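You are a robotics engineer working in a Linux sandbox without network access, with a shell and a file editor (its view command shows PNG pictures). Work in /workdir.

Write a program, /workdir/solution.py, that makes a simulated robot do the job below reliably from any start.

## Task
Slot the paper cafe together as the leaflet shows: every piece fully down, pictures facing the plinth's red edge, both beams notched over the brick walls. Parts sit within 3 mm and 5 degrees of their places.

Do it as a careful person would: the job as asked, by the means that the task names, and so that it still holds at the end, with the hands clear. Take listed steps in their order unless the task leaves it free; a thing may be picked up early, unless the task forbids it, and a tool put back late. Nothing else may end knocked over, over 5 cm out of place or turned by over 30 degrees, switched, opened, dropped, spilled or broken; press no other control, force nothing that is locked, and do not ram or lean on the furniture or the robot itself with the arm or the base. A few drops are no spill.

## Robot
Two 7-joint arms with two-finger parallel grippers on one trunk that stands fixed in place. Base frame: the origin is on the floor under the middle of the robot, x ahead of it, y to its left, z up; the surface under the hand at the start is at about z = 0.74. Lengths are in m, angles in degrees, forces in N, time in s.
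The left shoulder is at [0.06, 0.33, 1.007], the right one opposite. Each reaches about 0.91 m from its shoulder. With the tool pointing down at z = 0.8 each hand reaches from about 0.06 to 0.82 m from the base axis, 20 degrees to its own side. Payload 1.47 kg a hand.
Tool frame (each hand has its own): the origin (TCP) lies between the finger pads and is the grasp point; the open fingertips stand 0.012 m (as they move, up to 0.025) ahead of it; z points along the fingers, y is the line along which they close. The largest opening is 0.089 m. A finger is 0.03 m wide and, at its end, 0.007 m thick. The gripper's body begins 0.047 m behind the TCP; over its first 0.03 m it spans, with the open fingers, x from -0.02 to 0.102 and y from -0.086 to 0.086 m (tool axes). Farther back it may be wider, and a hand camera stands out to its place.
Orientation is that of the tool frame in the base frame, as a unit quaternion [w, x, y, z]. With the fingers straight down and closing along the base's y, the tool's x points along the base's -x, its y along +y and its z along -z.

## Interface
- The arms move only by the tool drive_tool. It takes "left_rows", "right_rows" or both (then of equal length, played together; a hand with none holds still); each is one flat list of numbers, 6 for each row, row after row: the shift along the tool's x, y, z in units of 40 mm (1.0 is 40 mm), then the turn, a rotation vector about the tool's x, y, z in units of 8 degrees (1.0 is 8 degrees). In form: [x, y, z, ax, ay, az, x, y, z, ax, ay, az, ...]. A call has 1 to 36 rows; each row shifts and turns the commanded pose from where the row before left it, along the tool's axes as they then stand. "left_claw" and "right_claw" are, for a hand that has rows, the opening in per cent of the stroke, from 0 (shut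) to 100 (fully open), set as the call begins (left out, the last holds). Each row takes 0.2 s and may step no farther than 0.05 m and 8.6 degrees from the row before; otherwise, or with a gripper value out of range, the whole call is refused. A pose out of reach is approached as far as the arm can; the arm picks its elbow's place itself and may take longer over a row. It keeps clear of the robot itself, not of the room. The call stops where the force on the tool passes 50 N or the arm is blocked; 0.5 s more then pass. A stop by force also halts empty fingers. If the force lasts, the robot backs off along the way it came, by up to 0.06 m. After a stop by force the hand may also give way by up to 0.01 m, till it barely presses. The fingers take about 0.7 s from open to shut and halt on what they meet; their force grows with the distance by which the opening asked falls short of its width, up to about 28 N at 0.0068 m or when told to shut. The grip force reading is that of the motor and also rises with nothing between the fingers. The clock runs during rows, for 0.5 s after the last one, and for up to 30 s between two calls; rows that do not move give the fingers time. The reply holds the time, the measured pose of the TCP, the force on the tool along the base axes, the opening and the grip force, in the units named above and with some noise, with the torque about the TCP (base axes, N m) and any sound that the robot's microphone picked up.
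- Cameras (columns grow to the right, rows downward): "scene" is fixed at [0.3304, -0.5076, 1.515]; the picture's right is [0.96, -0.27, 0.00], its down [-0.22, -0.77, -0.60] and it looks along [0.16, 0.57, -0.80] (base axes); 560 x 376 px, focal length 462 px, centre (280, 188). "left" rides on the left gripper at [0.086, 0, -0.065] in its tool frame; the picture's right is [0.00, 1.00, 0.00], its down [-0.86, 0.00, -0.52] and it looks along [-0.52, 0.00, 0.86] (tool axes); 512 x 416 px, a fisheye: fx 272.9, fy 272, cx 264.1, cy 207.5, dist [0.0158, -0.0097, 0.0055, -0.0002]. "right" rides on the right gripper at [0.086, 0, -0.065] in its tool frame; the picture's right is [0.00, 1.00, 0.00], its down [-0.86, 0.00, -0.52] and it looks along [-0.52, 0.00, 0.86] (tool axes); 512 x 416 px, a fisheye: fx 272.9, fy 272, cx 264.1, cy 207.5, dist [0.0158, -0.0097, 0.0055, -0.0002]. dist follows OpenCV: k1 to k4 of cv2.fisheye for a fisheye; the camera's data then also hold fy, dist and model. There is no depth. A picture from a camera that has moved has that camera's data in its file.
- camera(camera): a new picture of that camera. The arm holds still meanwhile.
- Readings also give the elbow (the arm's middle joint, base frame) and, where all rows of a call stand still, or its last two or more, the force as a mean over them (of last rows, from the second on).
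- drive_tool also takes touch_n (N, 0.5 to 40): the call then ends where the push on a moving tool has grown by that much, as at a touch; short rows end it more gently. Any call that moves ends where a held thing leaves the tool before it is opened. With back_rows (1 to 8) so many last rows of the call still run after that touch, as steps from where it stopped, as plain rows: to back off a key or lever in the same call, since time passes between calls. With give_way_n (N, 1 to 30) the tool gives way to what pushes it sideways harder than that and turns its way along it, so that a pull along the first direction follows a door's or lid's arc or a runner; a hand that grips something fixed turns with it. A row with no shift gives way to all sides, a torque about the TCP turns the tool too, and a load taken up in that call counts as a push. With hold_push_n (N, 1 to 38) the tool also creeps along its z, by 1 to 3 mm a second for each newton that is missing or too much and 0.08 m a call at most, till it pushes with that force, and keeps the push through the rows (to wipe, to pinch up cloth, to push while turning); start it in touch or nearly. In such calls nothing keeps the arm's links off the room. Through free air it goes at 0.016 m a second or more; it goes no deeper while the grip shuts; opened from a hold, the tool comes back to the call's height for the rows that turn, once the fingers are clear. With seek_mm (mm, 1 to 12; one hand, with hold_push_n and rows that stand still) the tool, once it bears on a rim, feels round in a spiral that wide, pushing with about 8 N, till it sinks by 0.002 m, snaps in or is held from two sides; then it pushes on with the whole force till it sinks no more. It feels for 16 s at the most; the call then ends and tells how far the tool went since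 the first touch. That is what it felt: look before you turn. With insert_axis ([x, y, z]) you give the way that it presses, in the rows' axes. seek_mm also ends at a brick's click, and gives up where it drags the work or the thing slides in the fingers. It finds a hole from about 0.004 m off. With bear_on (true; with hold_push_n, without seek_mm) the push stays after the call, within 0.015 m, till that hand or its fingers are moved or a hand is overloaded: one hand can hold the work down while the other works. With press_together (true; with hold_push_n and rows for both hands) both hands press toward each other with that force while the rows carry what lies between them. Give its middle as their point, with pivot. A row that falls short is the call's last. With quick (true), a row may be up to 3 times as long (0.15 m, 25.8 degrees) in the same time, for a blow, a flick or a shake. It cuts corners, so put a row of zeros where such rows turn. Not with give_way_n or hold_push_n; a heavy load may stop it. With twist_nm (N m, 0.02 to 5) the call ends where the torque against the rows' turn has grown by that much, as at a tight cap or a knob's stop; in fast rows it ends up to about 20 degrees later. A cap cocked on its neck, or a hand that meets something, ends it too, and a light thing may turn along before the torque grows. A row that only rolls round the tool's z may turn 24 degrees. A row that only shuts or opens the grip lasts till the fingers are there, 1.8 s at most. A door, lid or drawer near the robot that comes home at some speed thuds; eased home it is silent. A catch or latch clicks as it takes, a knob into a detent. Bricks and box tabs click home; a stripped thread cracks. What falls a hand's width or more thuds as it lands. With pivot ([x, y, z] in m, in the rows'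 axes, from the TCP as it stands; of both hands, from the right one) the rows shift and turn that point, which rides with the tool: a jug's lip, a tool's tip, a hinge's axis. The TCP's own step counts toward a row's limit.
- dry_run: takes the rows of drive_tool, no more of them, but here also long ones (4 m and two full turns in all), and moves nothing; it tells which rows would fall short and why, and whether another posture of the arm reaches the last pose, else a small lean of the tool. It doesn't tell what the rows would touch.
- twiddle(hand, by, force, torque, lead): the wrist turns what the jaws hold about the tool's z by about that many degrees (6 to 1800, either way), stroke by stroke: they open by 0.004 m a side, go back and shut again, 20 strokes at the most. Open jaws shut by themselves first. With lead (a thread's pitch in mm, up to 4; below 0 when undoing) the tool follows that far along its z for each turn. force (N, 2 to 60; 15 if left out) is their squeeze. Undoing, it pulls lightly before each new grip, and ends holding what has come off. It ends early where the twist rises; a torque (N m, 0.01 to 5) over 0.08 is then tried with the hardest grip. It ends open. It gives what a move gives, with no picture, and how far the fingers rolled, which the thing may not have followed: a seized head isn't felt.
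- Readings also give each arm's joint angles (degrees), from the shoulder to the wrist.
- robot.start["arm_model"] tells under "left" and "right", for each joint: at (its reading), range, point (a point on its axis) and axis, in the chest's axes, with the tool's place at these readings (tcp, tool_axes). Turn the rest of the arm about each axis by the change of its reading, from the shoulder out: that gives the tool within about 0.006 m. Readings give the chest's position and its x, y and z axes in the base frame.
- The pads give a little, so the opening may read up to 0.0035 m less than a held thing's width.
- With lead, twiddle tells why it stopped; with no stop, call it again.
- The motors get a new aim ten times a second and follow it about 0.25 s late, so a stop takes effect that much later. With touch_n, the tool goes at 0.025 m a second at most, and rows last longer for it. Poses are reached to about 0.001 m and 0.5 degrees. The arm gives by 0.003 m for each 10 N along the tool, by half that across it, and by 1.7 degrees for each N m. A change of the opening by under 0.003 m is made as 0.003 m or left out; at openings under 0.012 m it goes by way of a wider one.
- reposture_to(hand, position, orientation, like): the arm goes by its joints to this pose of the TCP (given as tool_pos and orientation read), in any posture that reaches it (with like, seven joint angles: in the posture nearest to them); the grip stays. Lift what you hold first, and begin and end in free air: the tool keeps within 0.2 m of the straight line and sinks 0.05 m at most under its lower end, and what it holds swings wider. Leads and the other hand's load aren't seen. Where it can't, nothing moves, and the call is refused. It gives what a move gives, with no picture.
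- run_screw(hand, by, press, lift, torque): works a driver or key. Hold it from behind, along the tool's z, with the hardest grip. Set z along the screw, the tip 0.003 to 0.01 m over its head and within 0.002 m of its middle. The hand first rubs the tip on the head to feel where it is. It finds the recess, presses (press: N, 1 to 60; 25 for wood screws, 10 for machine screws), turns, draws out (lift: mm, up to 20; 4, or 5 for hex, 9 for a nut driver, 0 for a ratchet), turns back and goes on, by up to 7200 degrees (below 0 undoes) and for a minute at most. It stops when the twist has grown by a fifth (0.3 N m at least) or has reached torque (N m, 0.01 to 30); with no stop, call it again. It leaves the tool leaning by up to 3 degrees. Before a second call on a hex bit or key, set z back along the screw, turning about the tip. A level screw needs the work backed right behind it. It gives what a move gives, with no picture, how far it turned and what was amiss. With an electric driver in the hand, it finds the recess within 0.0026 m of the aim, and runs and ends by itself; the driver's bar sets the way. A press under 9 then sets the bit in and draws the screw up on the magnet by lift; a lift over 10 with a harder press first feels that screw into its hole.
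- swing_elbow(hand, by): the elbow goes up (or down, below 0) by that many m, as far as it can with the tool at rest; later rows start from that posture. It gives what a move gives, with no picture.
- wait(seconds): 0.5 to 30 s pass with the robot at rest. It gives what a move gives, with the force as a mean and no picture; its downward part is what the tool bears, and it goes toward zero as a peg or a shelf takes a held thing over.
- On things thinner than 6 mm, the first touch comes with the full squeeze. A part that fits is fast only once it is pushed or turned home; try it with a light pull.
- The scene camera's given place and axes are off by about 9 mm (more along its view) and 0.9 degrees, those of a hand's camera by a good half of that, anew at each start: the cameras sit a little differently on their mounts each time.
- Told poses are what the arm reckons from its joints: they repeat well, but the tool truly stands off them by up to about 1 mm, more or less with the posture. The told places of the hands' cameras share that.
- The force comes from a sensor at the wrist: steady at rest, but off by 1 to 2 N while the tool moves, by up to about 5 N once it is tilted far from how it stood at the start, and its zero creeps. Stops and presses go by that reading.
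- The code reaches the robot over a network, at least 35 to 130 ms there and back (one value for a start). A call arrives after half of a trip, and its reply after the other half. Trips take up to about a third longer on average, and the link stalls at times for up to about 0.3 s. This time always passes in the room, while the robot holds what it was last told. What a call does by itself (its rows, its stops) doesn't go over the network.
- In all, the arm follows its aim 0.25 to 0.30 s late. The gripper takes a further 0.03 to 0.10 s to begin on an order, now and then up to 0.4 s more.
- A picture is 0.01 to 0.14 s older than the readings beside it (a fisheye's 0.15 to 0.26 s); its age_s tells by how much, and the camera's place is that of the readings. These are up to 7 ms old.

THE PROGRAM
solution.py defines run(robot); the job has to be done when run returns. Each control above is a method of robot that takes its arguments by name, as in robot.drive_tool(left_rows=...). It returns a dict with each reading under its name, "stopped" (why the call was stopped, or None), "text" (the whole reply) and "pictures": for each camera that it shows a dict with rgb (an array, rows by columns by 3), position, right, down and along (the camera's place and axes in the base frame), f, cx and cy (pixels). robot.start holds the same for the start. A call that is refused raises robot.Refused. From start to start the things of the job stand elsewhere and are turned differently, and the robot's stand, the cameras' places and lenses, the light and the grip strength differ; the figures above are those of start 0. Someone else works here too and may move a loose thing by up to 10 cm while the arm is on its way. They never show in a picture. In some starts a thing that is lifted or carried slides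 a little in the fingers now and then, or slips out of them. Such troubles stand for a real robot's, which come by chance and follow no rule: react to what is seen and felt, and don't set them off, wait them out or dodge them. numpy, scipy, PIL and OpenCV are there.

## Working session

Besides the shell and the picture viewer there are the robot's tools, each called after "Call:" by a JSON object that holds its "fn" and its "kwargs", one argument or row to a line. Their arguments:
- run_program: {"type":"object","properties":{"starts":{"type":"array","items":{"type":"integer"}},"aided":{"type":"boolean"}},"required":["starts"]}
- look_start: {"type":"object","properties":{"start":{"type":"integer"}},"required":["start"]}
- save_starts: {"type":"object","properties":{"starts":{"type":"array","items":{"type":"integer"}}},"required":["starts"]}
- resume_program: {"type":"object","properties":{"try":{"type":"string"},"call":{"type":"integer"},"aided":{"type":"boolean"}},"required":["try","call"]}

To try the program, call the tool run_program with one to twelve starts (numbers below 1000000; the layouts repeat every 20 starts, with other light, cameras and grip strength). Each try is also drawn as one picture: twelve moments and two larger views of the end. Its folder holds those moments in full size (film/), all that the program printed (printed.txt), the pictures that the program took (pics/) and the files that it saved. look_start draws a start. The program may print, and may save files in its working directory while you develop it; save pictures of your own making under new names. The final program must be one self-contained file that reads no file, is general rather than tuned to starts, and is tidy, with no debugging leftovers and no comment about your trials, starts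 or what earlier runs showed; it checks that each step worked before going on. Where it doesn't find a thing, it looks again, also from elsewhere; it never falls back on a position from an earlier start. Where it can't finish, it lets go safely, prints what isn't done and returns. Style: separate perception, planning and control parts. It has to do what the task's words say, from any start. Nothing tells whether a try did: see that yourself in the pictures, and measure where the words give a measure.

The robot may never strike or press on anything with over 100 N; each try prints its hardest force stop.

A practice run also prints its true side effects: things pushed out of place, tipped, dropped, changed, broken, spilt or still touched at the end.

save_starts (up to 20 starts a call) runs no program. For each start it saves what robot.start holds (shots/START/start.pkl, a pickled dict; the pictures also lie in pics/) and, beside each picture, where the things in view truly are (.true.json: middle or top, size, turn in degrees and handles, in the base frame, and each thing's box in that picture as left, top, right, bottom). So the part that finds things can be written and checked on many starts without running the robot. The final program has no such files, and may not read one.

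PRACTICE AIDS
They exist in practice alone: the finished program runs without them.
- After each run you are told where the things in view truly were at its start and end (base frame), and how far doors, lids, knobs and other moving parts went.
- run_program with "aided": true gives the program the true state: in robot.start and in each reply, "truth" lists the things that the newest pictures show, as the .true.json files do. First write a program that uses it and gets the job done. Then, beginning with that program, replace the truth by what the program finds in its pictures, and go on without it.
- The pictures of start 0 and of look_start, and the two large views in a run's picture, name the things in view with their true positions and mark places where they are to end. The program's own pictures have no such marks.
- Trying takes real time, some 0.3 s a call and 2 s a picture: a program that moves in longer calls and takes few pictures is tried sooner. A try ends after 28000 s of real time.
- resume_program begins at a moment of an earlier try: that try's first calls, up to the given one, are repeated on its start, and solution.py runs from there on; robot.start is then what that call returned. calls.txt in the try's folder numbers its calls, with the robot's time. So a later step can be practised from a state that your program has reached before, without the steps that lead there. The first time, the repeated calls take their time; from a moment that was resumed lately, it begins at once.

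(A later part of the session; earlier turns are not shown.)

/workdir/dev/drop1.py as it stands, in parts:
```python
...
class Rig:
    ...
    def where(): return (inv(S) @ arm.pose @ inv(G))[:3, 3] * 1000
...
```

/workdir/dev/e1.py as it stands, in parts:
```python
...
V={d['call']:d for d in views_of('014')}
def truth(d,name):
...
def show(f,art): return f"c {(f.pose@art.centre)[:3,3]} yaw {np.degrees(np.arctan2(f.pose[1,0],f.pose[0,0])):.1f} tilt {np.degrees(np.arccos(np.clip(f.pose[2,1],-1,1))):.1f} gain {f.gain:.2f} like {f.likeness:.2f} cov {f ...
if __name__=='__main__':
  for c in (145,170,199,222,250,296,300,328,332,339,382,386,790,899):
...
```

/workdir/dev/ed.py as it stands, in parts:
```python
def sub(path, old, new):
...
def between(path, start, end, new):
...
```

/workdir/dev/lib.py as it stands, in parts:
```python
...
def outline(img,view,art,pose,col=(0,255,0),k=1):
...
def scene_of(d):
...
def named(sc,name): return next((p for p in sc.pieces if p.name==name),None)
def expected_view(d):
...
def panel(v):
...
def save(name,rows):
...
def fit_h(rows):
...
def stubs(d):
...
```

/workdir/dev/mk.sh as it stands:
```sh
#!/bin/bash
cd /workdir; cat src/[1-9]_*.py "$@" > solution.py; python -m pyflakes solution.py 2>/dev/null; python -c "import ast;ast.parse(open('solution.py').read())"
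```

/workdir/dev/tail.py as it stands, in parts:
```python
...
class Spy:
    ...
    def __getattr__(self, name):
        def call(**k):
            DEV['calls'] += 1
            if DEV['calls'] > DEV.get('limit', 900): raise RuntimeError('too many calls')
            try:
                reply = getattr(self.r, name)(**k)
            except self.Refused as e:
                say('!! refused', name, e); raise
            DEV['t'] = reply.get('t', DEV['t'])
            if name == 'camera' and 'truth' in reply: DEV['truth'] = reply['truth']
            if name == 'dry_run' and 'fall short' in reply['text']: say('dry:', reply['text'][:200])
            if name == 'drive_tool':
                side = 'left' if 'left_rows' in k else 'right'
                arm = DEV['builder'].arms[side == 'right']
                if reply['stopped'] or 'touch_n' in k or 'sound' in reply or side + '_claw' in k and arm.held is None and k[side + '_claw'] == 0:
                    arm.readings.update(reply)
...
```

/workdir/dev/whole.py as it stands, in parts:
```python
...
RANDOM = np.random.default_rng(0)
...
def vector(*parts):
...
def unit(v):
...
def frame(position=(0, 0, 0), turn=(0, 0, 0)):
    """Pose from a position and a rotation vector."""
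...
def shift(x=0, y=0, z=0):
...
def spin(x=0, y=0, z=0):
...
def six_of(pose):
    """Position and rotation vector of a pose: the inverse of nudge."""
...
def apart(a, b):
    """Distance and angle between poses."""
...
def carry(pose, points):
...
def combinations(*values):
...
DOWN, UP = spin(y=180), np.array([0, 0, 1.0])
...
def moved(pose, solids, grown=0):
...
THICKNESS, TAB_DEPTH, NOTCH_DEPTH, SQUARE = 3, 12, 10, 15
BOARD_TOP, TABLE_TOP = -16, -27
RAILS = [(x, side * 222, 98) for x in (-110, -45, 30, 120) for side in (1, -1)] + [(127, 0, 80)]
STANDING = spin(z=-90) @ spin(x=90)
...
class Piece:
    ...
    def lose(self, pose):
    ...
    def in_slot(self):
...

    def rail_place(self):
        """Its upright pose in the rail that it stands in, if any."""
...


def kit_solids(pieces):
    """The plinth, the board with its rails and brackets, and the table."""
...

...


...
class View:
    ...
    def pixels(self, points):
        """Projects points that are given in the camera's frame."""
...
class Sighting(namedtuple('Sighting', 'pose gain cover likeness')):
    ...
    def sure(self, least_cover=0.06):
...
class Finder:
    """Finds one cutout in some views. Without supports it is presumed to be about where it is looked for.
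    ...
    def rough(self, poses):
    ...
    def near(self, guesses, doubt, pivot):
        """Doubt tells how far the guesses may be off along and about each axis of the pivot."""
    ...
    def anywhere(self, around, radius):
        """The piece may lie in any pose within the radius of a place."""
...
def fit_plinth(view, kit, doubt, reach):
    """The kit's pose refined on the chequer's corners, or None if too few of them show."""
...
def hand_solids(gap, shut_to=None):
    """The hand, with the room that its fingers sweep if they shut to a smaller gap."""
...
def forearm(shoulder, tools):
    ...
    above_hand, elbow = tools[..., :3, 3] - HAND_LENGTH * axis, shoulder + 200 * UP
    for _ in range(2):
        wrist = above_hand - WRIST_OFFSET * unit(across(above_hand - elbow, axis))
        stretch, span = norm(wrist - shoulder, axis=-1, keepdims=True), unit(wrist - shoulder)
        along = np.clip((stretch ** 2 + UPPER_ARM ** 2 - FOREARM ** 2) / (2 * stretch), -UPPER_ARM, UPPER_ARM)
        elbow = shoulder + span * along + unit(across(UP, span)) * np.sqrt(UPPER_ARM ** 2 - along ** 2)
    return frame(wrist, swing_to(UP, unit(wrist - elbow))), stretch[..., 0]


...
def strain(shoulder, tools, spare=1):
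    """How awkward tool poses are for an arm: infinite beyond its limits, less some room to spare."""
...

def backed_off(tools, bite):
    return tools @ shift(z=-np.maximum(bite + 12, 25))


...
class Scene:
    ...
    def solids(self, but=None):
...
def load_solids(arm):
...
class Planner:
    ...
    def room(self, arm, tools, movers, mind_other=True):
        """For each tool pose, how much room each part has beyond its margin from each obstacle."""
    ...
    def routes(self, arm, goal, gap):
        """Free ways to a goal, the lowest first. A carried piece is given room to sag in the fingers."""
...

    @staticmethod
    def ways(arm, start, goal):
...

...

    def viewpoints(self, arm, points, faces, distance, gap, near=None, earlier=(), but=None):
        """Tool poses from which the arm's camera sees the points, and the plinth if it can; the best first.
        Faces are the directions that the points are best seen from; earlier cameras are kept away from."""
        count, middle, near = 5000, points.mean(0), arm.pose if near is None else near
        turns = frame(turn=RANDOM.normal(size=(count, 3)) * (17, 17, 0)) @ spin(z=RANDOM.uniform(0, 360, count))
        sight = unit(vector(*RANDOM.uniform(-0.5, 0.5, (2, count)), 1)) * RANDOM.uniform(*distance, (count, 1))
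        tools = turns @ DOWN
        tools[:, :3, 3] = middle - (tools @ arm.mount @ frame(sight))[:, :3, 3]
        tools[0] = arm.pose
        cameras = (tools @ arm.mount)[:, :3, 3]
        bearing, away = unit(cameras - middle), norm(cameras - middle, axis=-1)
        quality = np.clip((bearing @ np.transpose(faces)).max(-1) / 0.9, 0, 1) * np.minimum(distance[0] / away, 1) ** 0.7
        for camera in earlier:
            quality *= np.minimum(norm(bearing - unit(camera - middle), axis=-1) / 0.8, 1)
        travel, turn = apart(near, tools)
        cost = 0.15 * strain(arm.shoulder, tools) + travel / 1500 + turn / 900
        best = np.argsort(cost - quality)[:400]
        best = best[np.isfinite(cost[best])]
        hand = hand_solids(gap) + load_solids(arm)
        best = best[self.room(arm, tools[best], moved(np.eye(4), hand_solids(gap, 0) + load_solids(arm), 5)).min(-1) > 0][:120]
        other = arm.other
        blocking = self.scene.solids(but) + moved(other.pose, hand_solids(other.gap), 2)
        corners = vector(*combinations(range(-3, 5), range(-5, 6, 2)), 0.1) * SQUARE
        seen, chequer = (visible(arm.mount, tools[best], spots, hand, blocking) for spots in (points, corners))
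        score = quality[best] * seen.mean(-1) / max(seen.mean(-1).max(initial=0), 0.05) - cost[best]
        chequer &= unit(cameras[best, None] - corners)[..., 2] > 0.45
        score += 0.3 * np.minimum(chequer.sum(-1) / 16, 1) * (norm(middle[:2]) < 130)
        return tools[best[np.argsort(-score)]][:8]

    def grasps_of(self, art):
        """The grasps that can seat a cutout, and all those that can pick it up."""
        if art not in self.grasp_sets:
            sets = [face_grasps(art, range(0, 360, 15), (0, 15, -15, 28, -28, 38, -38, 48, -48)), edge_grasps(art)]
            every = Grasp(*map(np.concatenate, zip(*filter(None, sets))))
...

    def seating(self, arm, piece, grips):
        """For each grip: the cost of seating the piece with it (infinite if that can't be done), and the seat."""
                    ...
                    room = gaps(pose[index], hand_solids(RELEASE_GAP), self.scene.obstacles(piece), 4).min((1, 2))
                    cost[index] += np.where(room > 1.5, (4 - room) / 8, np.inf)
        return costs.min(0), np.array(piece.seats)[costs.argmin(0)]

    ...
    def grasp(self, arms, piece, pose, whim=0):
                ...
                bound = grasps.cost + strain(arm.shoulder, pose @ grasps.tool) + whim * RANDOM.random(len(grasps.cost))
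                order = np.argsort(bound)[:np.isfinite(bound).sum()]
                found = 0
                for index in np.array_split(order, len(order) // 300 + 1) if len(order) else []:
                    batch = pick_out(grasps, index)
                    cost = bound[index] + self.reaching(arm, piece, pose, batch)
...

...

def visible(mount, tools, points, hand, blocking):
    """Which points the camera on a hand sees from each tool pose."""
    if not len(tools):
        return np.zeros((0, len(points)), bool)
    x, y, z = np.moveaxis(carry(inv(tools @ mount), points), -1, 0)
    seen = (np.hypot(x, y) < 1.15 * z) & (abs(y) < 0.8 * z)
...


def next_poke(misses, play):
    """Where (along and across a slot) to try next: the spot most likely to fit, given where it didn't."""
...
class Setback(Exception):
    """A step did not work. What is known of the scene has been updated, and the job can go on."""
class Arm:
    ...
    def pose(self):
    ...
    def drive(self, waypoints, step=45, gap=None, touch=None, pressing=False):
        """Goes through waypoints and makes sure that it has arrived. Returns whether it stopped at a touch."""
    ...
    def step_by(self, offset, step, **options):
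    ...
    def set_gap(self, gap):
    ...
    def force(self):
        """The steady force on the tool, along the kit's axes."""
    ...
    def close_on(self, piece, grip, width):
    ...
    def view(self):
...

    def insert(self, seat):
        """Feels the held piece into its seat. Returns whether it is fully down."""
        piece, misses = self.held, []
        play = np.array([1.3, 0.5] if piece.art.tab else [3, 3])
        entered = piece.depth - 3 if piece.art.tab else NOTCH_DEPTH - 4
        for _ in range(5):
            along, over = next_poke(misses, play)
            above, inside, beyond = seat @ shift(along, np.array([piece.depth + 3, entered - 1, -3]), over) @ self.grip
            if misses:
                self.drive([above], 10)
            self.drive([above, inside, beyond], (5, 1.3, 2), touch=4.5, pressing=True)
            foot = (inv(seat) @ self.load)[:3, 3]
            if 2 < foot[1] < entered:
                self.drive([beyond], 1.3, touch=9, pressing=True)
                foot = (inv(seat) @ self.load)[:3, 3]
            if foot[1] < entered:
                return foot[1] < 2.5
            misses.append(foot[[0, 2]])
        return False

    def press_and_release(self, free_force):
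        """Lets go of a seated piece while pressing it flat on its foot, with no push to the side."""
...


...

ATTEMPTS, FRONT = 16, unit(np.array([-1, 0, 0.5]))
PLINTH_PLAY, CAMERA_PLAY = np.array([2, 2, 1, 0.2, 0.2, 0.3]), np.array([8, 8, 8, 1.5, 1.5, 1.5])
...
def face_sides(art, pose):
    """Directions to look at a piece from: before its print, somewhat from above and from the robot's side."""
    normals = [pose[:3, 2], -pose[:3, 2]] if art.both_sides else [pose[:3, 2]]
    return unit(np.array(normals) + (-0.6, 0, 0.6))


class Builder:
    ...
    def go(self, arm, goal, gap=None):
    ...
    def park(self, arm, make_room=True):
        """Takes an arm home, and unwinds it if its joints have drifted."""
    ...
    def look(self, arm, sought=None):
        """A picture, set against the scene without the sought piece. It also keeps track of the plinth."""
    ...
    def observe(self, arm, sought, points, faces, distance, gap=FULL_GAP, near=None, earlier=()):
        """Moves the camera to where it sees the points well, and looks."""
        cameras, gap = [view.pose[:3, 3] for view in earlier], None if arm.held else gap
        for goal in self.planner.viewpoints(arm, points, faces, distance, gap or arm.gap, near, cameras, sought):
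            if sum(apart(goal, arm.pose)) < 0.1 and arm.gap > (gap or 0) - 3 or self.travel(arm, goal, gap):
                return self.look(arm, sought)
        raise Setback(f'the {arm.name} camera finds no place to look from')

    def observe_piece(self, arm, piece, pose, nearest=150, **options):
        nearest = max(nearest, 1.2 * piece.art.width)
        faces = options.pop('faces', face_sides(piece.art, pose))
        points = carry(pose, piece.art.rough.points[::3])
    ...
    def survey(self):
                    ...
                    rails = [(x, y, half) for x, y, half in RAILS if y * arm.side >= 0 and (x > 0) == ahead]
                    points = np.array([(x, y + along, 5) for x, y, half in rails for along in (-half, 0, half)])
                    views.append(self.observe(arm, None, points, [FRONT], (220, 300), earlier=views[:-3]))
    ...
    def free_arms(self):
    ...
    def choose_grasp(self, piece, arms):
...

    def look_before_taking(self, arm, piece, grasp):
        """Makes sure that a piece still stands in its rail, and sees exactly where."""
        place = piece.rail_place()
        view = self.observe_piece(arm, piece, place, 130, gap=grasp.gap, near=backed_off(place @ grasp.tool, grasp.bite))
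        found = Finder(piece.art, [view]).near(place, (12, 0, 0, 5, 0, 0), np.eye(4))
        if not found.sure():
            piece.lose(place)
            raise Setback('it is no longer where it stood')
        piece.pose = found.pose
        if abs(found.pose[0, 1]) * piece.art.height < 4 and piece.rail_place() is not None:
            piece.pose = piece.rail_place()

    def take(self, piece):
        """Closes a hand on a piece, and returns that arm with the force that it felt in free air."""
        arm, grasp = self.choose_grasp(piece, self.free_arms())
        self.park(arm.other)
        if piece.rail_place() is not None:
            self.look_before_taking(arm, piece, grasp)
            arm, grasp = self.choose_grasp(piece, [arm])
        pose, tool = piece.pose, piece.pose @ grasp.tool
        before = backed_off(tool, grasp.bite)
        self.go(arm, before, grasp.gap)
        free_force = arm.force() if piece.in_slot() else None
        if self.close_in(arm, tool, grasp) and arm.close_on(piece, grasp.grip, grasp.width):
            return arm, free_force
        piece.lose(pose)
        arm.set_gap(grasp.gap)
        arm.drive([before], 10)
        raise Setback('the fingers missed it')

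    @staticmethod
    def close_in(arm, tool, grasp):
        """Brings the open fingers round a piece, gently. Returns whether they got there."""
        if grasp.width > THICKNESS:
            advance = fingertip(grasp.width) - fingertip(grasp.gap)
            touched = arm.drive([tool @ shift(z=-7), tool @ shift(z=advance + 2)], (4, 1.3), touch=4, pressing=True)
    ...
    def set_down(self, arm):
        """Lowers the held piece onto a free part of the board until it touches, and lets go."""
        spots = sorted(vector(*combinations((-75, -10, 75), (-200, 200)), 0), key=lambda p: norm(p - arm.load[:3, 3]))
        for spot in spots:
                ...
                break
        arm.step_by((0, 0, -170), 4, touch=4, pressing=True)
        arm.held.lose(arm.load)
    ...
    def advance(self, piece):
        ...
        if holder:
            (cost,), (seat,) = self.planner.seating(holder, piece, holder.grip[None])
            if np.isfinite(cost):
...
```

```bash
cd /workdir/dev; cat > e2.py <<'E'
from e1 import *
rows=[[],[]]
for c in (864,282,779):
    d=V[c]; v,sc=expected_view(d); p=named(sc,d['sought']); place=p.rail_place()
    f=Finder(p.art,[v]).near(place,(12,0,0,5,0,0),np.eye(4))
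    g=Finder(p.art,[v]).near(place,(12,1,3,5,2,0),np.eye(4))
    print(show(f,p.art),'\n',show(g,p.art),six_of(g.pose), fit_plinth(v,np.eye(4),PLINTH_PLAY,3) is not None)
    a,n=panel(v); a=a.copy(); outline(a,v,p.art,f.pose); rows[0].append(a); rows[1].append(n)
save('a',rows)
E
python e2.py
```

```text
c [121.96 218.33  39.97] yaw 90.0 tilt 2.0 gain 0.08 like 0.58 cov 0.21 True 
 c [122.57 218.75  40.22] yaw 89.7 tilt 0.2 gain 0.09 like 0.52 cov 0.25 False [122.36 218.74 -15.78  69.55  69.25  68.98] True
c [-42.49 290.55   8.62] yaw -90.0 tilt 5.8 gain 0.45 like 0.79 cov 0.95 True 
 c [-41.83 291.08   6.75] yaw -90.0 tilt 0.8 gain 0.54 like 0.95 cov 0.86 True [-42.18 291.08 -18.    68.71 -68.65 -69.63] False
c [127.26  -1.99  40.  ] yaw -90.0 tilt 0.3 gain 0.28 like 0.90 cov 0.59 True 
 c [127.69  -1.84  39.17] yaw -90.1 tilt 1.0 gain 0.28 like 0.91 cov 0.59 True [126.72  -1.86 -16.82  68.49 -68.63 -69.8 ] True
```

View /workdir/view/a.png

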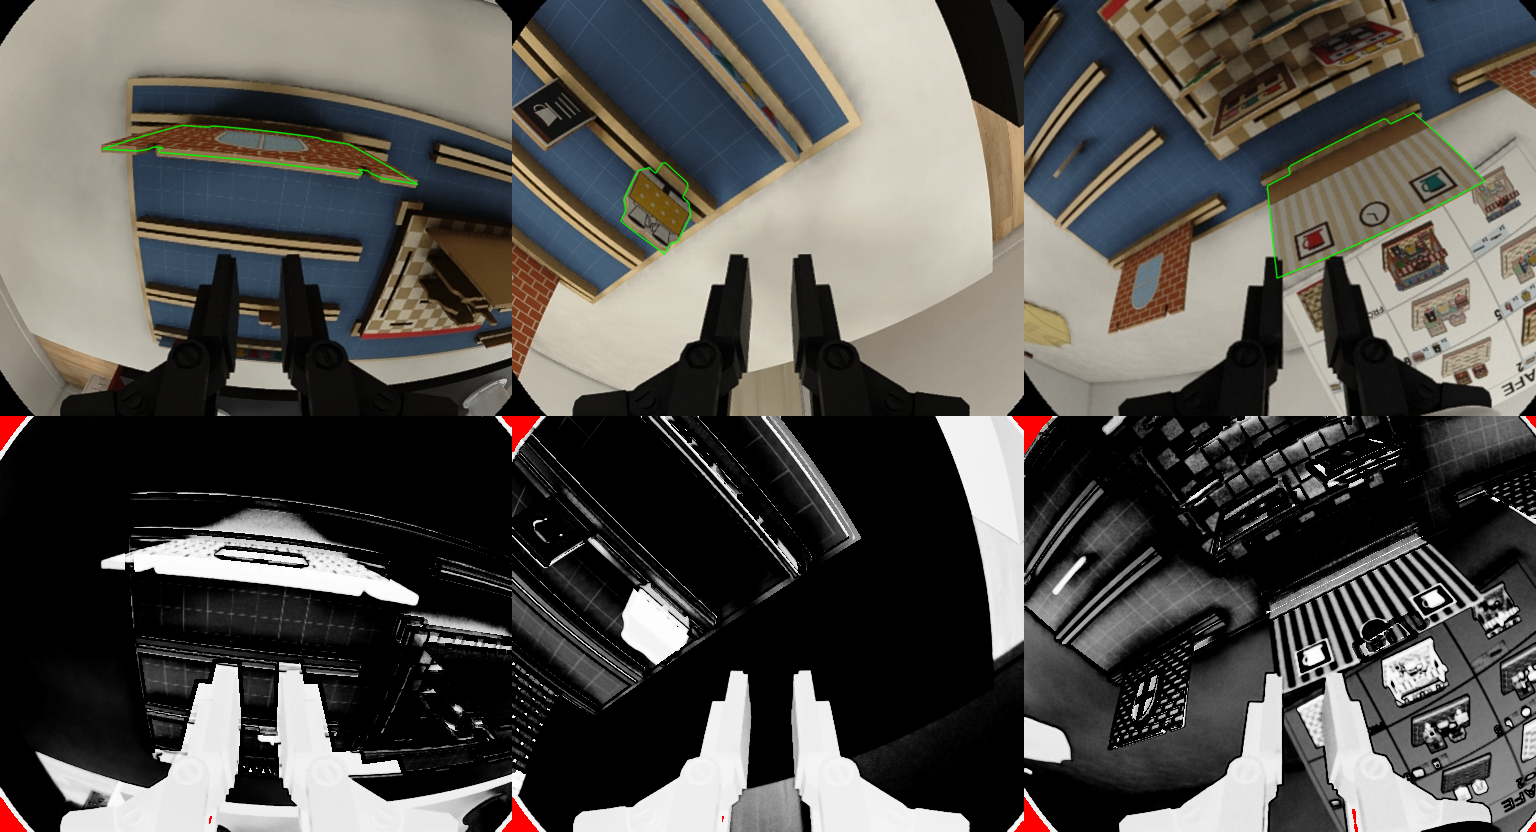

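```bash
cd /workdir/dev; cat > e2.py <<'E'
from e1 import *
for c in (133,159,187,211,239,282,316,779,864):
    d=V[c]; v,sc=expected_view(d); p=named(sc,d['sought']); place=p.rail_place()
    g=Finder(p.art,[v]).near(place,(12,0,4,5,0,0),np.eye(4))
    print(c,show(g,p.art),six_of(g.pose)[:3], fit_plinth(v,np.eye(4),PLINTH_PLAY,3) is not None)
for c in (250,300,332,339):
    d=V[c]; sc,pl,L,R=stubs(d); obs=L if d['arm']=='left' else R; p=obs.other.held; pose=obs.other.load
    t=time.time()
    vp=pl.viewpoints(obs,carry(pose,p.art.rough.points[::3]),face_sides(p.art,pose),(170,270),89,None,[d['pose'][:3,3]],p)
    print(c,len(vp),f'{time.time()-t:.1f}s',[ (int(norm((g@obs.mount)[:3,3]-pose[:3,3])), int(apart(g,obs.pose)[0]), len(list(itertools.islice(pl.routes(obs,g,89),2)))) for g in vp], f'{time.time()-t:.1f}s')
E
python e2.py; grep -n "no place\|cannot be made" -B6 /workdir/runs/014*/printed.txt | grep -v "view .* plinth" | cut -c1-190 | head -40
```

```text
133 c [  30.28 -174.94   19.87] yaw -90.0 tilt 0.9 gain 0.56 like 0.89 cov 1.16 True [  30.85 -174.94  -16.12] True
159 c [  30.08 -264.67   23.43] yaw -90.0 tilt 0.3 gain 0.54 like 0.89 cov 1.01 True [  30.3  -264.67  -16.07] True
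187 c [ 30.23 160.32  16.49] yaw -90.0 tilt 0.7 gain 0.57 like 0.92 cov 0.88 True [ 30.61 160.32 -16.  ] True
211 c [ 30.31 254.04  13.44] yaw -90.0 tilt 0.3 gain 0.47 like 0.92 cov 0.72 True [ 30.48 254.04 -16.06] False
239 c [-44.47 160.72  11.  ] yaw -90.0 tilt 0.9 gain 0.43 like 0.93 cov 0.81 True [-44.89 160.72 -16.  ] True
282 c [-43.49 290.34   8.72] yaw -90.0 tilt 0.0 gain 0.50 like 0.94 cov 0.85 True [-43.49 290.34 -16.03] False
316 c [ -44.01 -164.4    10.95] yaw -90.0 tilt 0.3 gain 0.50 like 0.93 cov 0.81 True [ -44.14 -164.4   -16.05] False
779 c [127.46  -1.9   40.  ] yaw -90.0 tilt 0.1 gain 0.28 like 0.91 cov 0.58 True [127.55  -1.9  -16.  ] True
864 c [122.74 219.7   39.92] yaw 90.0 tilt 0.1 gain 0.09 like 0.47 cov 0.26 False [122.88 219.7  -16.08] True
250 1 0.1s [(251, 101, 2)] 0.1s
300 0 0.1s [] 0.1s
332 3 0.1s [(197, 125, 0), (249, 88, 1), (205, 53, 0)] 0.3s
339 8 0.1s [(274, 126, 2), (264, 131, 1), (275, 167, 1), (278, 110, 1), (220, 53, 2), (271, 115, 0), (215, 85, 2), (194, 91, 0)] 0.4s
247- 468.5 #290  > place  left
248- 468.5 #290    parked right [  36.  -54.  -29.  141.  -23.   90. -132.]
249- 470.6 #292    > measure_grip  left
252- 474.0 #296      near S([-18.5  -1.4  32.   69.6 -69.1 -69.7] gain 0.02 like 0.92 cover 0.12)
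253:round table: the right camera finds no place to look from
254- 474.0 #296  > place  left
255- 475.5 #298    > measure_grip  left
258- 475.5 #300      near S([-18.5  -1.6  33.1  68.4 -69.8 -68.4] gain 0.01 like 0.88 cover 0.12)
259:round table: the right camera finds no place to look from
--
286- 505.0 #321  > place  right
287- 505.0 #321    parked left [   8.  -47.  -12.  143.   -9.   84. -149.]
288- 508.9 #323    > measure_grip  right
291- 513.9 #328      near S([-19.2  33.6  34.1  69.1 -69.6 -68.8] gain 0.03 like 0.78 cover 0.09)
292:red chair: the left camera finds no place to look from
293- 513.9 #328  > place  right
294- 515.4 #330    > measure_grip  right
297- 515.4 #332      near S([-19.2  33.8  34.6  69.9 -69.  -69.5] gain 0.03 like 0.75 cover 0.08)
298:red chair: the left camera finds no place to look from
--
336- 595.5 #376  > place  right
337- 595.5 #376    parked left [   7.  -47.  -11.  143.   -8.   83. -150.]
338- 601.2 #378    > measure_grip  right
341- 604.0 #382      near S([-19.3  32.6  32.2  69.3 -69.1 -68.7] gain -0.01 like 0.87 cover 0.26)
342:red chair: the left camera finds no place to look from
343- 604.0 #382  > place  right
344- 605.6 #384    > measure_grip  right
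347- 605.6 #386      near S([-19.2  33.9  32.5  69.7 -69.1 -69.7] gain -0.01 like 0.87 cover 0.25)
348:red chair: the left camera finds no place to look from
349- 605.6 #386  > place  right
350- 607.6 #388    > measure_grip  right
353- 607.6 #390      near S([-19.2  33.9  32.3  69.5 -69.2 -69.5] gain -0.01 like 0.87 cover 0.25)
354:red chair: the left camera finds no place to look from
355- 607.6 #390  > place  right
356- 609.6 #392    > measure_grip  right
359- 609.6 #394      near S([-19.2  33.8  32.4  69.3 -69.4 -69.3] gain -0.01 like 0.87 cover 0.25)
360:red chair: the left camera finds no place to look from
361- 609.6 #394  > place  right
362- 611.6 #396    > measure_grip  right
365- 611.6 #398      near S([-19.1  33.7  32.5  69.1 -69.5 -69.1] gain -0.01 like 0.88 cover 0.25)
```

```bash
cd /workdir/dev; cat > e3.py <<'E'
from e1 import *
calls=sorted(V)
def run(first,n,around,radius=130):
    ds=[V[c] for c in calls[calls.index(first):][:n]]
    views=[]
    for d in ds:
        v,sc=expected_view(d); v.depth*=v.familiar; views.append(v)
    p=named(sc,ds[0]['sought']); sc=scene_of(ds[0])
    slots=[e.slot for e in sc.pieces if e.art.tab]; supports=moved(np.eye(4),sc.solids(p),-0.3)
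    t=time.time(); f=Finder(p.art,views,supports,slots).anywhere(np.array(around,float),radius)
    print(first,p.name,show(f,p.art),truth(ds[0],p.name),f'{time.time()-t:.1f}s')
    return f,views,p
if __name__=='__main__':
    run(263,4,(-19,-37,0)); run(263,6,(-19,-37,0),60)
    run(356,4,(-19,33,0)); run(356,6,(-19,33,0),60)
    run(574,4,(-45,200,0)); run(574,6,(-45,200,0),60)
    run(88,4,(-52,50,0)); run(100,4,(-70,0,0)); run(112,4,(100,0,0)); run(449,4,(100,0,0)); run(632,4,(100,0,0)); run(689,4,(130,0,0)); run(689,6,(130,0,0),60)
E
python e3.py
```

```text
263 blue chair c [-19.38 -37.1   16.01] yaw -88.9 tilt 0.7 gain 0.07 like 0.72 cov 0.79 True [(array([-19., -37.,  16.]), -90.0, 0)] 7.3s
263 blue chair c [-19.4  -37.24  16.02] yaw -89.7 tilt 0.4 gain 0.73 like 0.85 cov 2.50 True [(array([-19., -37.,  16.]), -90.0, 0)] 7.1s
356 red chair c [-36.19  66.84  12.05] yaw 130.9 tilt 114.7 gain 0.00 like 0.34 cov 0.03 False [(array([ -13., -199.,   11.]), -30.0, 0)] 7.5s
356 red chair c [-34.12  66.94  11.4 ] yaw -73.2 tilt 97.2 gain 0.01 like 0.01 cov 0.03 False [(array([ -13., -199.,   11.]), -30.0, 0)] 9.0s
574 chalkboard c [53.17 45.46 14.98] yaw 12.3 tilt 62.1 gain 0.00 like 0.47 cov 0.00 False [(array([-39., 182.,  -2.]), 89.0, 95)] 7.1s
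574 chalkboard c [-44.11 182.32  -0.85] yaw 136.2 tilt 95.7 gain -0.04 like 0.53 cov 0.93 False [(array([-39., 182.,  -2.]), 89.0, 95)] 8.4s
88 flower box c [-35.08 171.73  14.71] yaw 122.9 tilt 101.0 gain -0.13 like -0.03 cov 0.18 False [(array([ -45., -270.,    4.]), -90.0, 0)] 7.4s
100 flower box c [-37.2   43.94  22.95] yaw 115.3 tilt 59.8 gain -0.31 like 0.38 cov 0.79 False [(array([ -45., -270.,    4.]), -90.0, 0)] 7.1s
112 flower box c [151.32   9.41   5.73] yaw -88.0 tilt 3.9 gain 0.01 like 0.40 cov 0.05 False [(array([ -45., -270.,    4.]), -90.0, 0)] 6.9s
449 flower box c [136.9  -15.62   6.92] yaw -85.4 tilt 0.7 gain -0.02 like 0.49 cov 0.19 False [(array([ -51., -268.,    4.]), -92.0, 0)] 7.0s
632 chalkboard c [132.38  29.78  14.63] yaw -83.1 tilt 74.9 gain 0.05 like 0.42 cov 0.15 False [(array([-39., 182.,  -2.]), 89.0, 95)] 7.0s
689 chalkboard c [154.9   -0.84  12.53] yaw 95.1 tilt 151.5 gain 0.02 like 0.42 cov 0.07 False [(array([-39., 182.,  -2.]), 89.0, 95)] 7.1s
689 chalkboard c [143.66 -12.04  -0.54] yaw -31.2 tilt 94.5 gain 0.05 like 0.01 cov 0.60 False [(array([-39., 182.,  -2.]), 89.0, 95)] 8.2s
```

```bash
cd /workdir/dev; cat > e4.py <<'E'
from e3 import *
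f,views,p=run(574,6,(-45,200,0),60)
F=Finder(p.art,views)
rows=[[],[],[]]
for v in views:
    c=v.pixels(carry(inv(v.pose),[[-39,182,-2]]))[0].astype(int)
    a,n=panel(v); a=np.uint8(np.clip(a*1.5,0,255)); k=3
    A=cv2.resize(a,None,fx=k,fy=k,interpolation=cv2.INTER_CUBIC); N=cv2.resize(n,None,fx=k,fy=k); B=A.copy(); outline(B,v,p.art,f.pose,k=k)
    for r,I in zip(rows,(A,B,N)):
        I=np.pad(I,((130,130),(130,130),(0,0))); r.append(I[c[1]*k:c[1]*k+260,c[0]*k:c[0]*k+260])
save('a',fit_h(rows))
E
python e4.py
```

```text
574 chalkboard c [-43.77 182.19  -0.63] yaw 128.2 tilt 96.3 gain -0.02 like 0.55 cov 0.94 False [(array([-39., 182.,  -2.]), 89.0, 95)] 7.4s
```

View /workdir/view/a.png

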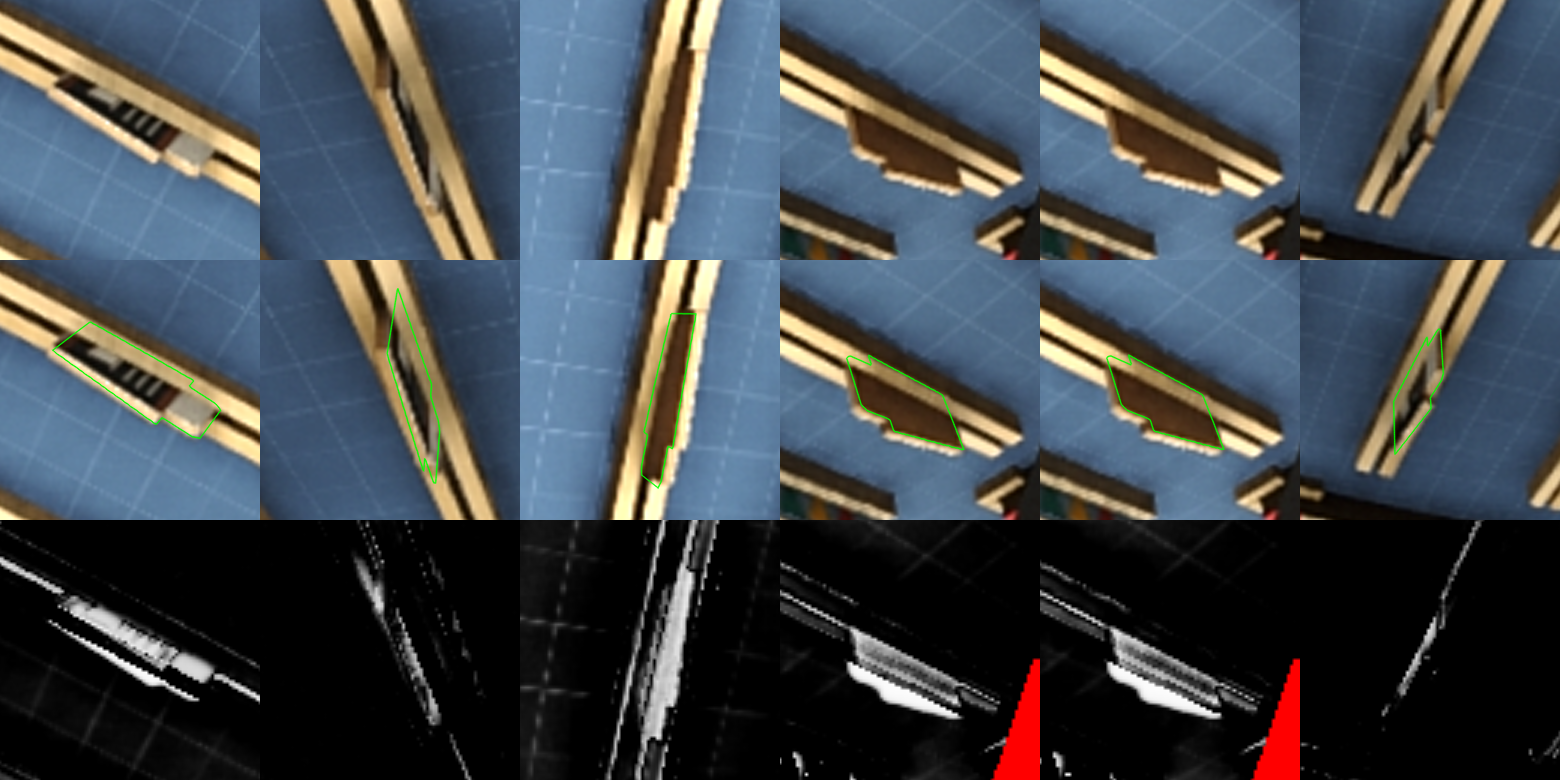

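```bash
cd /workdir/dev; cat > /tmp/edit1.py <<'E'
from ed import *
between(2,"    def rail_place(self):","def kit_solids",'''    def in_rail(self):
        x, y, z = self.pose[:3, 3]
        standing = self.pose[2, 1] > 0.98 and abs(self.pose[0, 2]) > 0.98 and abs(z - BOARD_TOP) < 3
        return standing and any(abs(x - rail_x) < 5 and abs(y - rail_y) < half for rail_x, rail_y, half in RAILS)

    def upright(self):
        """Its pose without the slight lean that the play of a rail or a slot allows."""
        normal, rim = self.pose[:3, 2], carry(self.pose, self.art.rim)
        lean, foot = np.degrees(np.arcsin(np.clip(normal[2], -1, 1))), rim[rim[:, 2].argmin()]
        return frame(foot, unit(np.cross(UP, normal)) * lean * (abs(lean) < 9)) @ frame(-foot) @ self.pose


''')
between(4,"    def viewpoints(","    def grasps_of",'''    def viewpoints(self, arm, points, faces, distance, gap, near=None, earlier=(), but=None):
        """Tool poses from which the arm's camera sees the points, and the plinth if it can; the best first.
        Faces are the directions that the points are best seen from; earlier cameras are kept away from."""
        count, middle, near = 8000, points.mean(0), arm.pose if near is None else near
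        turns = frame(turn=RANDOM.normal(size=(count, 3)) * (22, 22, 0)) @ spin(z=RANDOM.uniform(0, 360, count))
        sight = unit(vector(*RANDOM.uniform(-0.5, 0.5, (2, count)), 1)) * RANDOM.uniform(*distance, (count, 1))
        tools = turns @ DOWN
        tools[:, :3, 3] = middle - (tools @ arm.mount @ frame(sight))[:, :3, 3]
        tools[0] = arm.pose
        cameras = (tools @ arm.mount)[:, :3, 3]
        bearing, away = unit(cameras - middle), norm(cameras - middle, axis=-1)
        quality = ((1 + (bearing @ np.transpose(faces)).max(-1)) / 2) ** 3 * np.minimum(distance[0] / away, 1)
        for camera in earlier:
            quality *= np.minimum(norm(bearing - unit(camera - middle), axis=-1) / 0.8, 1)
        travel, turn = apart(near, tools)
        cost = 0.12 * strain(arm.shoulder, tools) + travel / 2000 + turn / 1200
        roomy, free = moved(np.eye(4), hand_solids(gap, 0) + load_solids(arm), 5), []
        for batch in batches(cost - quality, 400):
            free += list(batch[self.room(arm, tools[batch], roomy).min(-1) > 0])
            if len(free) > 150:
                break
        if not free:
            return []
        tools, hand = tools[free], hand_solids(gap) + load_solids(arm)
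        blocking = self.scene.solids(but) + moved(arm.other.pose, hand_solids(arm.other.gap), 2)
        corners = vector(*combinations(range(-3, 5), range(-5, 6, 2)), 0.1) * SQUARE
        seen, chequer = (visible(arm.mount, tools, spots, hand, blocking) for spots in (points, corners))
        share = seen.mean(-1) / max(seen.mean(-1).max(), 0.05)
        chequer &= unit(cameras[free, None] - corners)[..., 2] > 0.45
        bonus = np.minimum(chequer.sum(-1) / 16, 1) * (0.3 if norm(middle[:2]) < 130 else 0.1)
        return tools[np.argsort(cost[free] - quality[free] * share ** 2 - bonus)][:20]

''')
sub(4,'''def backed_off(''','''def batches(costs, size):
    """The indices of the finite costs, cheapest first, some at a time."""
    order = np.argsort(costs)[:np.isfinite(costs).sum()]
    return [order[first:first + size] for first in range(0, len(order), size)]


def backed_off(''')
sub(4,'''                order = np.argsort(bound)[:np.isfinite(bound).sum()]
                found = 0
                for index in np.array_split(order, len(order) // 300 + 1) if len(order) else []:
''','''                found = 0
                for index in batches(bound, 300):
''')
sub(4,'''    if not len(tools):
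        return np.zeros((0, len(points)), bool)
''','')
sub(4,"def seating(self, arm, piece, grips):","def seating(self, arm, piece, grips, margin=1.5):")
sub(4,"np.where(room > 1.5, (4 - room) / 8, np.inf)","np.where(room > margin, (4 - room) / 8, np.inf)")
sub(4,'''def visible(''','''def resting_places(arm):
    """Tool poses that hold the arm's load just over the strips between the rails, the nearest first."""
    rim = carry(arm.load, arm.held.art.rim)
    spots = vector(*combinations((-78, -8, 75), (-270, -220, -170, 170, 220, 270)), 15)
    offsets = spots - (*rim.mean(0)[:2], rim[:, 2].min())
    return frame(offsets[np.argsort(norm(offsets, axis=-1))]) @ arm.pose


def visible(''')
between(5,"    def insert(self, seat):","    def press_and_release",'''    def insert(self, seat):
        """Feels the held piece into its seat. Returns whether it has gone down."""
        piece, misses = self.held, []
        play = np.array([1.3, 0.5] if piece.art.tab else [3, 3])
        for _ in range(5):
            along, over = next_poke(misses, play)
            above, inside, beyond = seat @ shift(along, np.array([piece.depth + 4, 6, -5]), over) @ self.grip
            if misses:
                self.drive([above], 10)
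            self.drive([above, inside, beyond], (5, 1.3, 2), touch=4.5, pressing=True)
            foot = (inv(seat) @ self.load)[:3, 3]
            if 2 < foot[1] < 9:
                self.drive([beyond], 1.3, touch=7, pressing=True)
                foot = (inv(seat) @ self.load)[:3, 3]
            if foot[1] < 4.5:
                return True
            misses.append(foot[[0, 2]])
        return False

''')
sub(6,"ATTEMPTS, FRONT = 16, unit(np.array([-1, 0, 0.5]))","ATTEMPTS, FRONT = 16, unit(np.array([-1, 0, 0.85]))")
sub(6,"return unit(np.array(normals) + (-0.6, 0, 0.6))","return unit(np.array(normals) + (-0.25, 0, 0.7))")
between(6,"        cameras, gap = [view.pose","    def observe_piece",'''        cameras, gap = [view.pose[:3, 3] for view in earlier], None if arm.held else gap
        for _ in range(2):
            for goal in self.planner.viewpoints(arm, points, faces, distance, gap or arm.gap, near, cameras, sought):
                if sum(apart(goal, arm.pose)) < 0.1 and arm.gap > (gap or 0) - 3 or self.travel(arm, goal, gap):
                    return self.look(arm, sought)
            self.park(arm, False)
        raise Setback(f'the {arm.name} camera finds no place to look from')

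''')
sub(6,"points = np.array([(x, y + along, 5) for x, y, half in rails for along in (-half, 0, half)])",
"points = np.array([(x, y + along, 10) for x, y, half in rails for along in np.linspace(-half, half, 9)])")
between(6,"    def look_before_taking","    @staticmethod",'''    def look_before_taking(self, arm, piece, grasp):
        """Makes sure that a piece still stands in its rail, and sees exactly where."""
        place, views = piece.upright(), []
        while len(views) < 2:
            views.append(self.observe_piece(arm, piece, place, 130, gap=grasp.gap, earlier=views,
                                            near=backed_off(place @ grasp.tool, grasp.bite)))
            found = Finder(piece.art, views).near(place, (12, 0, 4, 5, 0, 0), np.eye(4))
            if found.sure():
                piece.pose = found.pose
                return
        piece.lose(place)
        raise Setback('it is no longer where it stood')

    def take(self, piece):
        """Closes a hand on a piece, and returns that arm with the force that it felt in free air."""
        arm, grasp = self.choose_grasp(piece, self.free_arms())
        self.park(arm.other)
        if piece.in_rail():
            self.look_before_taking(arm, piece, grasp)
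            arm, grasp = self.choose_grasp(piece, [arm])
        pose, tool, upright = piece.pose, piece.pose @ grasp.tool, piece.upright() @ grasp.tool
        before = backed_off(tool, grasp.bite)
        self.go(arm, before, grasp.gap)
        free_force = arm.force() if piece.in_slot() else None
        if self.close_in(arm, tool, grasp):
            if apart(tool, upright)[1] > 0.5 and not grasp.pitch:
                arm.drive([upright @ inv(tool) @ arm.pose], 5)
            if arm.close_on(piece, grasp.grip, grasp.width):
                return arm, free_force
        piece.lose(pose)
        arm.set_gap(grasp.gap)
        arm.drive([before], 10)
        raise Setback('the fingers missed it')

''')
between(6,"        spots = sorted(vector(*combinations((-75, -10, 75)","        arm.step_by((0, 0, -170)",'''        for _ in range(2):
            goals = resting_places(arm)
            free = self.planner.room(arm, goals, hand_solids(arm.gap + 12) + load_solids(arm)).min(-1) > 0
            if any(self.travel(arm, goal) for goal in goals[free & np.isfinite(strain(arm.shoulder, goals))]):
                break
            self.park(arm)
''')
sub(6,"arm.step_by((0, 0, -170), 4, touch=4, pressing=True)","arm.step_by((0, 0, TABLE_TOP - arm.pose[2, 3]), 4, touch=4, pressing=True)")
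sub(6,"self.planner.seating(holder, piece, holder.grip[None])","self.planner.seating(holder, piece, holder.grip[None], -1.5)")
sub('/workdir/dev/tail.py',"DEV.get('limit', 900)","DEV.get('limit', 1100)")
E
PYTHONPATH=. python /tmp/edit1.py && cat > e2.py <<'E'
from e1 import *
for c in (250,300,332,339,790,899):
    d=V[c]; sc,pl,L,R=stubs(d); obs=L if d['arm']=='left' else R; p=obs.other.held; pose=obs.other.load
    for earlier in ([],[d['pose'][:3,3]]):
        t=time.time()
        vp=pl.viewpoints(obs,carry(pose,p.art.rough.points[::3]),face_sides(p.art,pose),(170,270),89,None,earlier,p)
        b=lambda g:(g@obs.mount)[:3,3]-(pose@p.art.centre)[:3,3]
        print(c,len(vp),f'{time.time()-t:.1f}s',[ (int(norm(b(g))), round(float(unit(b(g))@pose[:3,2]),2), int(np.degrees(np.arccos(-g[2,2]))), len(list(itertools.islice(pl.routes(obs,g,89),2)))) for g in vp[:6]], f'{time.time()-t:.1f}s')
p=sc.pieces[0]; p.pose=shift(30,100,-16)@STANDING@spin(x=4); print(six_of(inv(shift(30,100,-16)@STANDING)@p.upright()))
E
python e2.py
```

```text
250 20 0.9s [(253, 0.9, 15, 2), (236, 0.95, 30, 2), (256, 0.86, 12, 2), (222, 0.95, 31, 2), (242, 0.91, 17, 2), (246, 0.9, 34, 2)] 1.0s
250 20 0.9s [(260, 0.95, 24, 2), (267, 0.86, 19, 2), (249, 0.91, 23, 2), (256, 0.92, 11, 2), (236, 0.91, 42, 2), (240, 0.79, 43, 2)] 0.9s
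300 20 0.8s [(246, 0.86, 13, 2), (264, 0.95, 20, 2), (233, 0.94, 20, 2), (261, 0.84, 25, 2), (241, 0.89, 27, 2), (260, 0.82, 13, 2)] 0.8s
300 20 0.8s [(250, 0.89, 18, 2), (254, 0.85, 32, 2), (266, 0.86, 20, 2), (248, 0.67, 31, 2), (254, 0.64, 20, 2), (253, 0.79, 25, 2)] 0.9s
332 20 0.8s [(224, 0.94, 30, 2), (259, 0.96, 19, 2), (230, 0.92, 33, 2), (265, 0.93, 19, 2), (243, 0.95, 31, 2), (241, 0.89, 12, 2)] 0.9s
332 20 0.8s [(245, 0.91, 35, 2), (252, 0.84, 23, 2), (257, 0.88, 19, 2), (220, 0.95, 30, 2), (241, 0.72, 27, 1), (220, 0.79, 50, 2)] 0.9s
339 20 0.8s [(224, 0.96, 31, 2), (241, 0.96, 24, 2), (231, 0.95, 23, 2), (246, 0.92, 29, 2), (233, 0.93, 28, 2), (242, 0.92, 23, 2)] 0.9s
339 20 0.8s [(238, 0.94, 13, 2), (232, 0.91, 29, 2), (260, 0.94, 15, 2), (268, 0.87, 12, 2), (263, 0.92, 27, 1), (227, 0.94, 45, 1)] 1.0s
790 20 0.3s [(188, 0.74, 29, 2), (188, 0.69, 24, 2), (200, 0.8, 27, 2), (226, 0.75, 27, 2), (216, 0.9, 33, 2), (202, 0.77, 30, 2)] 0.4s
790 20 0.4s [(225, 0.65, 29, 2), (221, 0.72, 32, 2), (204, 0.56, 18, 2), (240, 0.68, 32, 2), (237, 0.74, 35, 1), (209, 0.96, 30, 1)] 0.5s
899 20 0.6s [(227, -0.95, 30, 1), (238, -0.71, 32, 2), (223, -0.67, 31, 2), (228, -0.81, 38, 2), (269, -0.87, 23, 2), (266, -0.8, 24, 1)] 0.8s
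899 20 0.7s [(213, -0.91, 32, 1), (234, -0.9, 28, 2), (216, -0.77, 48, 2), (233, -0.95, 35, 2), (247, -0.94, 31, 2), (267, -0.81, 10, 1)] 0.9s
[ 0.  0.  0.  0. -0.  0.]
```

```bash
cd /workdir; dev/mk.sh dev/tail.py; cat > dev/log.sh <<'E'
#!/bin/bash
# usage: log.sh RUN [from] [to]
grep -v "view .* plinth\|> choose_grasp\|parked\|check S\|> measure_grip\|> let_go\|> insert\|> place" /workdir/runs/$1*/printed.txt | awk -v a=${2:-0} -v b=${3:-99999} '{ if (match($0,/#[0-9]+/)) n=substr($0,RSTART+1,RLENGTH-1)+0; if (n>=a && n<=b) print}' | sed 's/  */ /g; s/stopped in row \([0-9]*\) ([a-z]* hand): the force on the tool changed by as[a-z ]*/touch@\1 /' | cut -c1-170
E
chmod +x dev/log.sh
```

```text
(no output)
```

Call:
{"fn": "run_program", "kwargs": {
  "starts": [1],
  "aided": true
}}

```text
start 1: the program ran to its end; ended at 1451 s after 725 calls; force stops 0; side effects: none; picture: runs/015_start1/film.png
truly, at the start (base frame, m): espresso machine cutout middle [0.6, -0.265, 0.787], turned -90.0 degrees; dresser cutout middle [0.6, -0.355, 0.79], turned -90.0 degrees; counter cutout middle [0.6, 0.165, 0.781], turned -90.0 degrees; pot plant cutout middle [0.6, 0.07, 0.783], turned -90.0 degrees; red chair cutout middle [0.525, -0.255, 0.778], turned -90.0 degrees; round table cutout middle [0.525, 0.2, 0.776], turned -90.0 degrees; blue chair cutout middle [0.525, 0.07, 0.778], turned -90.0 degrees; flower box cutout middle [0.525, -0.36, 0.771], turned -90.0 degrees; chalkboard cutout middle [0.525, 0.132, 0.775], turned -90.0 degrees; striped wall cutout middle [0.697, -0.09, 0.807], turned -90.0 degrees; brick wall cutout middle [0.69, 0.132, 0.807], turned -90.0 degrees; brick wall cutout middle [0.69, -0.312, 0.807], turned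 -90.0 degrees; bunting beam cutout middle [0.46, 0.132, 0.764], turned -90.0 degrees; awning beam cutout middle [0.46, -0.312, 0.77], turned -90.0 degrees; chequered plinth middle [0.57, -0.09, 0.759], turned -90.0 degrees; blue project board middle [0.575, -0.09, 0.751], turned -90.0 degrees
truly, at the end (base frame, m): espresso machine cutout middle [0.608, -0.054, 0.792], turned -90.0 degrees; dresser cutout middle [0.607, -0.124, 0.795], turned -90.0 degrees; counter cutout middle [0.581, -0.07, 0.785], turned -90.0 degrees; pot plant cutout middle [0.58, -0.142, 0.788], turned -90.0 degrees; red chair cutout middle [0.553, -0.057, 0.783], turned -90.0 degrees; round table cutout middle [0.553, -0.092, 0.78], turned -90.0 degrees; blue chair cutout middle [0.553, -0.127, 0.783], turned -90.0 degrees; flower box cutout middle [0.52, -0.04, 0.776], turned -90.0 degrees; chalkboard cutout middle [0.519, -0.144, 0.78], turned -90.0 degrees; striped wall cutout middle [0.636, -0.09, 0.811], turned -90.0 degrees; brick wall cutout middle [0.561, 0.065, 0.763], turned -6.0 degrees; brick wall cutout middle [0.571, -0.17, 0.811], turned 180.0 degrees; bunting beam cutout middle [0.462, 0.132, 0.764], turned -90.0 degrees; awning beam cutout middle [0.461, -0.311, 0.77], turned -90.0 degrees
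385.9 #687      view left plinth [0.46, -0.01, 0.63, -0.1, -0.11, -0.02]
1385.9 #687      near S([ 64.    0.2 -12.4  67.2 -67.3 -70.5] gain 0.15 like 0.71 cover 0.43)
1385.9 #687      check S([ 64.    0.2 -12.4  67.2 -67.3 -70.5] gain 0.15 like 0.71 cover 0.43)
1385.9 #687      = striped wall centre [66.7  0.3 43.6] yaw -90.0 tilt 2.7  TRUE [66.  0. 44.] yaw -90.0 tilt 3
1385.9 #687  > straighten  striped wall
1385.9 #687    > choose_grasp  striped wall
1385.9 #687    < choose_grasp (right, G([ -0.  106.6   0.   90.    0.   -0. ] gap 18 w 3 bite 29 pitch 0)) cpu 0.2
1391.2 #689    parked left [   9.  -47.  -12.  142.   -9.   84. -149.]
1396.0 #693    . right stop: - F [ 0.1  0.1 -0.5] gap 17.9  
1398.7 #695    . right stop: - F [-0.2  0.  -0.5] gap 2.7  
1400.6 #696    . right stop: - F [-0.7 -0.7  2.2] gap 2.7 [-0.2 -1.2 -0.5 -0.2  0.  -0.3] 
1400.6 #696    > let_go  right
1409.9 #703      view left plinth [-0.53, -0.24, -0.92, -0.22, -0.09, -0.02]
1409.9 #703      near S([ 64.1   0.6 -11.8  67.7 -67.3 -70.7] gain 0.12 like 0.72 cover 0.37)
1409.9 #703      check S([ 64.1   0.6 -11.8  67.7 -67.3 -70.7] gain 0.12 like 0.72 cover 0.37)
1409.9 #703      = striped wall centre [66.5  0.3 44.1] yaw -90.0 tilt 2.5  TRUE [66.  0. 44.] yaw -90.0 tilt 3
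1417.7 #706      view left plinth [0.7, 0.36, -0.26, 0.06, -0.13, -0.12]
1417.7 #706      near S([ 64.1   0.7 -11.7  67.8 -67.4 -70.6] gain 0.25 like 0.73 cover 0.69)
1417.7 #706      check S([ 64.1   0.7 -11.7  67.8 -67.4 -70.6] gain 0.25 like 0.73 cover 0.69)
1417.7 #706      = striped wall centre [66.4  0.4 44.2] yaw -90.0 tilt 2.4  TRUE [66.  0. 44.] yaw -90.0 tilt 3
1417.7 #706  > straighten  striped wall
1417.7 #706    > choose_grasp  striped wall
1417.7 #706    < choose_grasp (right, G([-0.  98.6  0.  90.   0.  -0. ] gap 18 w 3 bite 37 pitch 0)) cpu 0.2
1421.8 #708    parked left [   7.  -47.  -11.  143.   -8.   84. -149.]
1426.8 #712    . right stop: - F [ 0.3  0.1 -0.5] gap 17.9  
1429.8 #714    . right stop: - F [ 0.2  0.3 -0.6] gap 2.7  
1431.4 #715    . right stop: - F [-0.6 -0.5  3.6] gap 2.7 [-0.2 -0.2 -0.7  0.1  0.1 -0.2] 
1431.4 #715    > let_go  right
striped wall: the left arm fell short of its goal
1440.7 #721  > finish 
1443.7 #723    parked left [   9.  -47.  -12.  142.   -9.   84. -149.]
1450.5 #725    parked right [  30.  -52.  -25.  142.  -20.   88. -136.]
Not in place: left brick wall, bunting beam, awning beam
cpu 273.646547191 calls 725 attempts [2, 2, 3, 4, 2, 2, 2, 3, 2, 8, 16, 2, 0, 0]
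```

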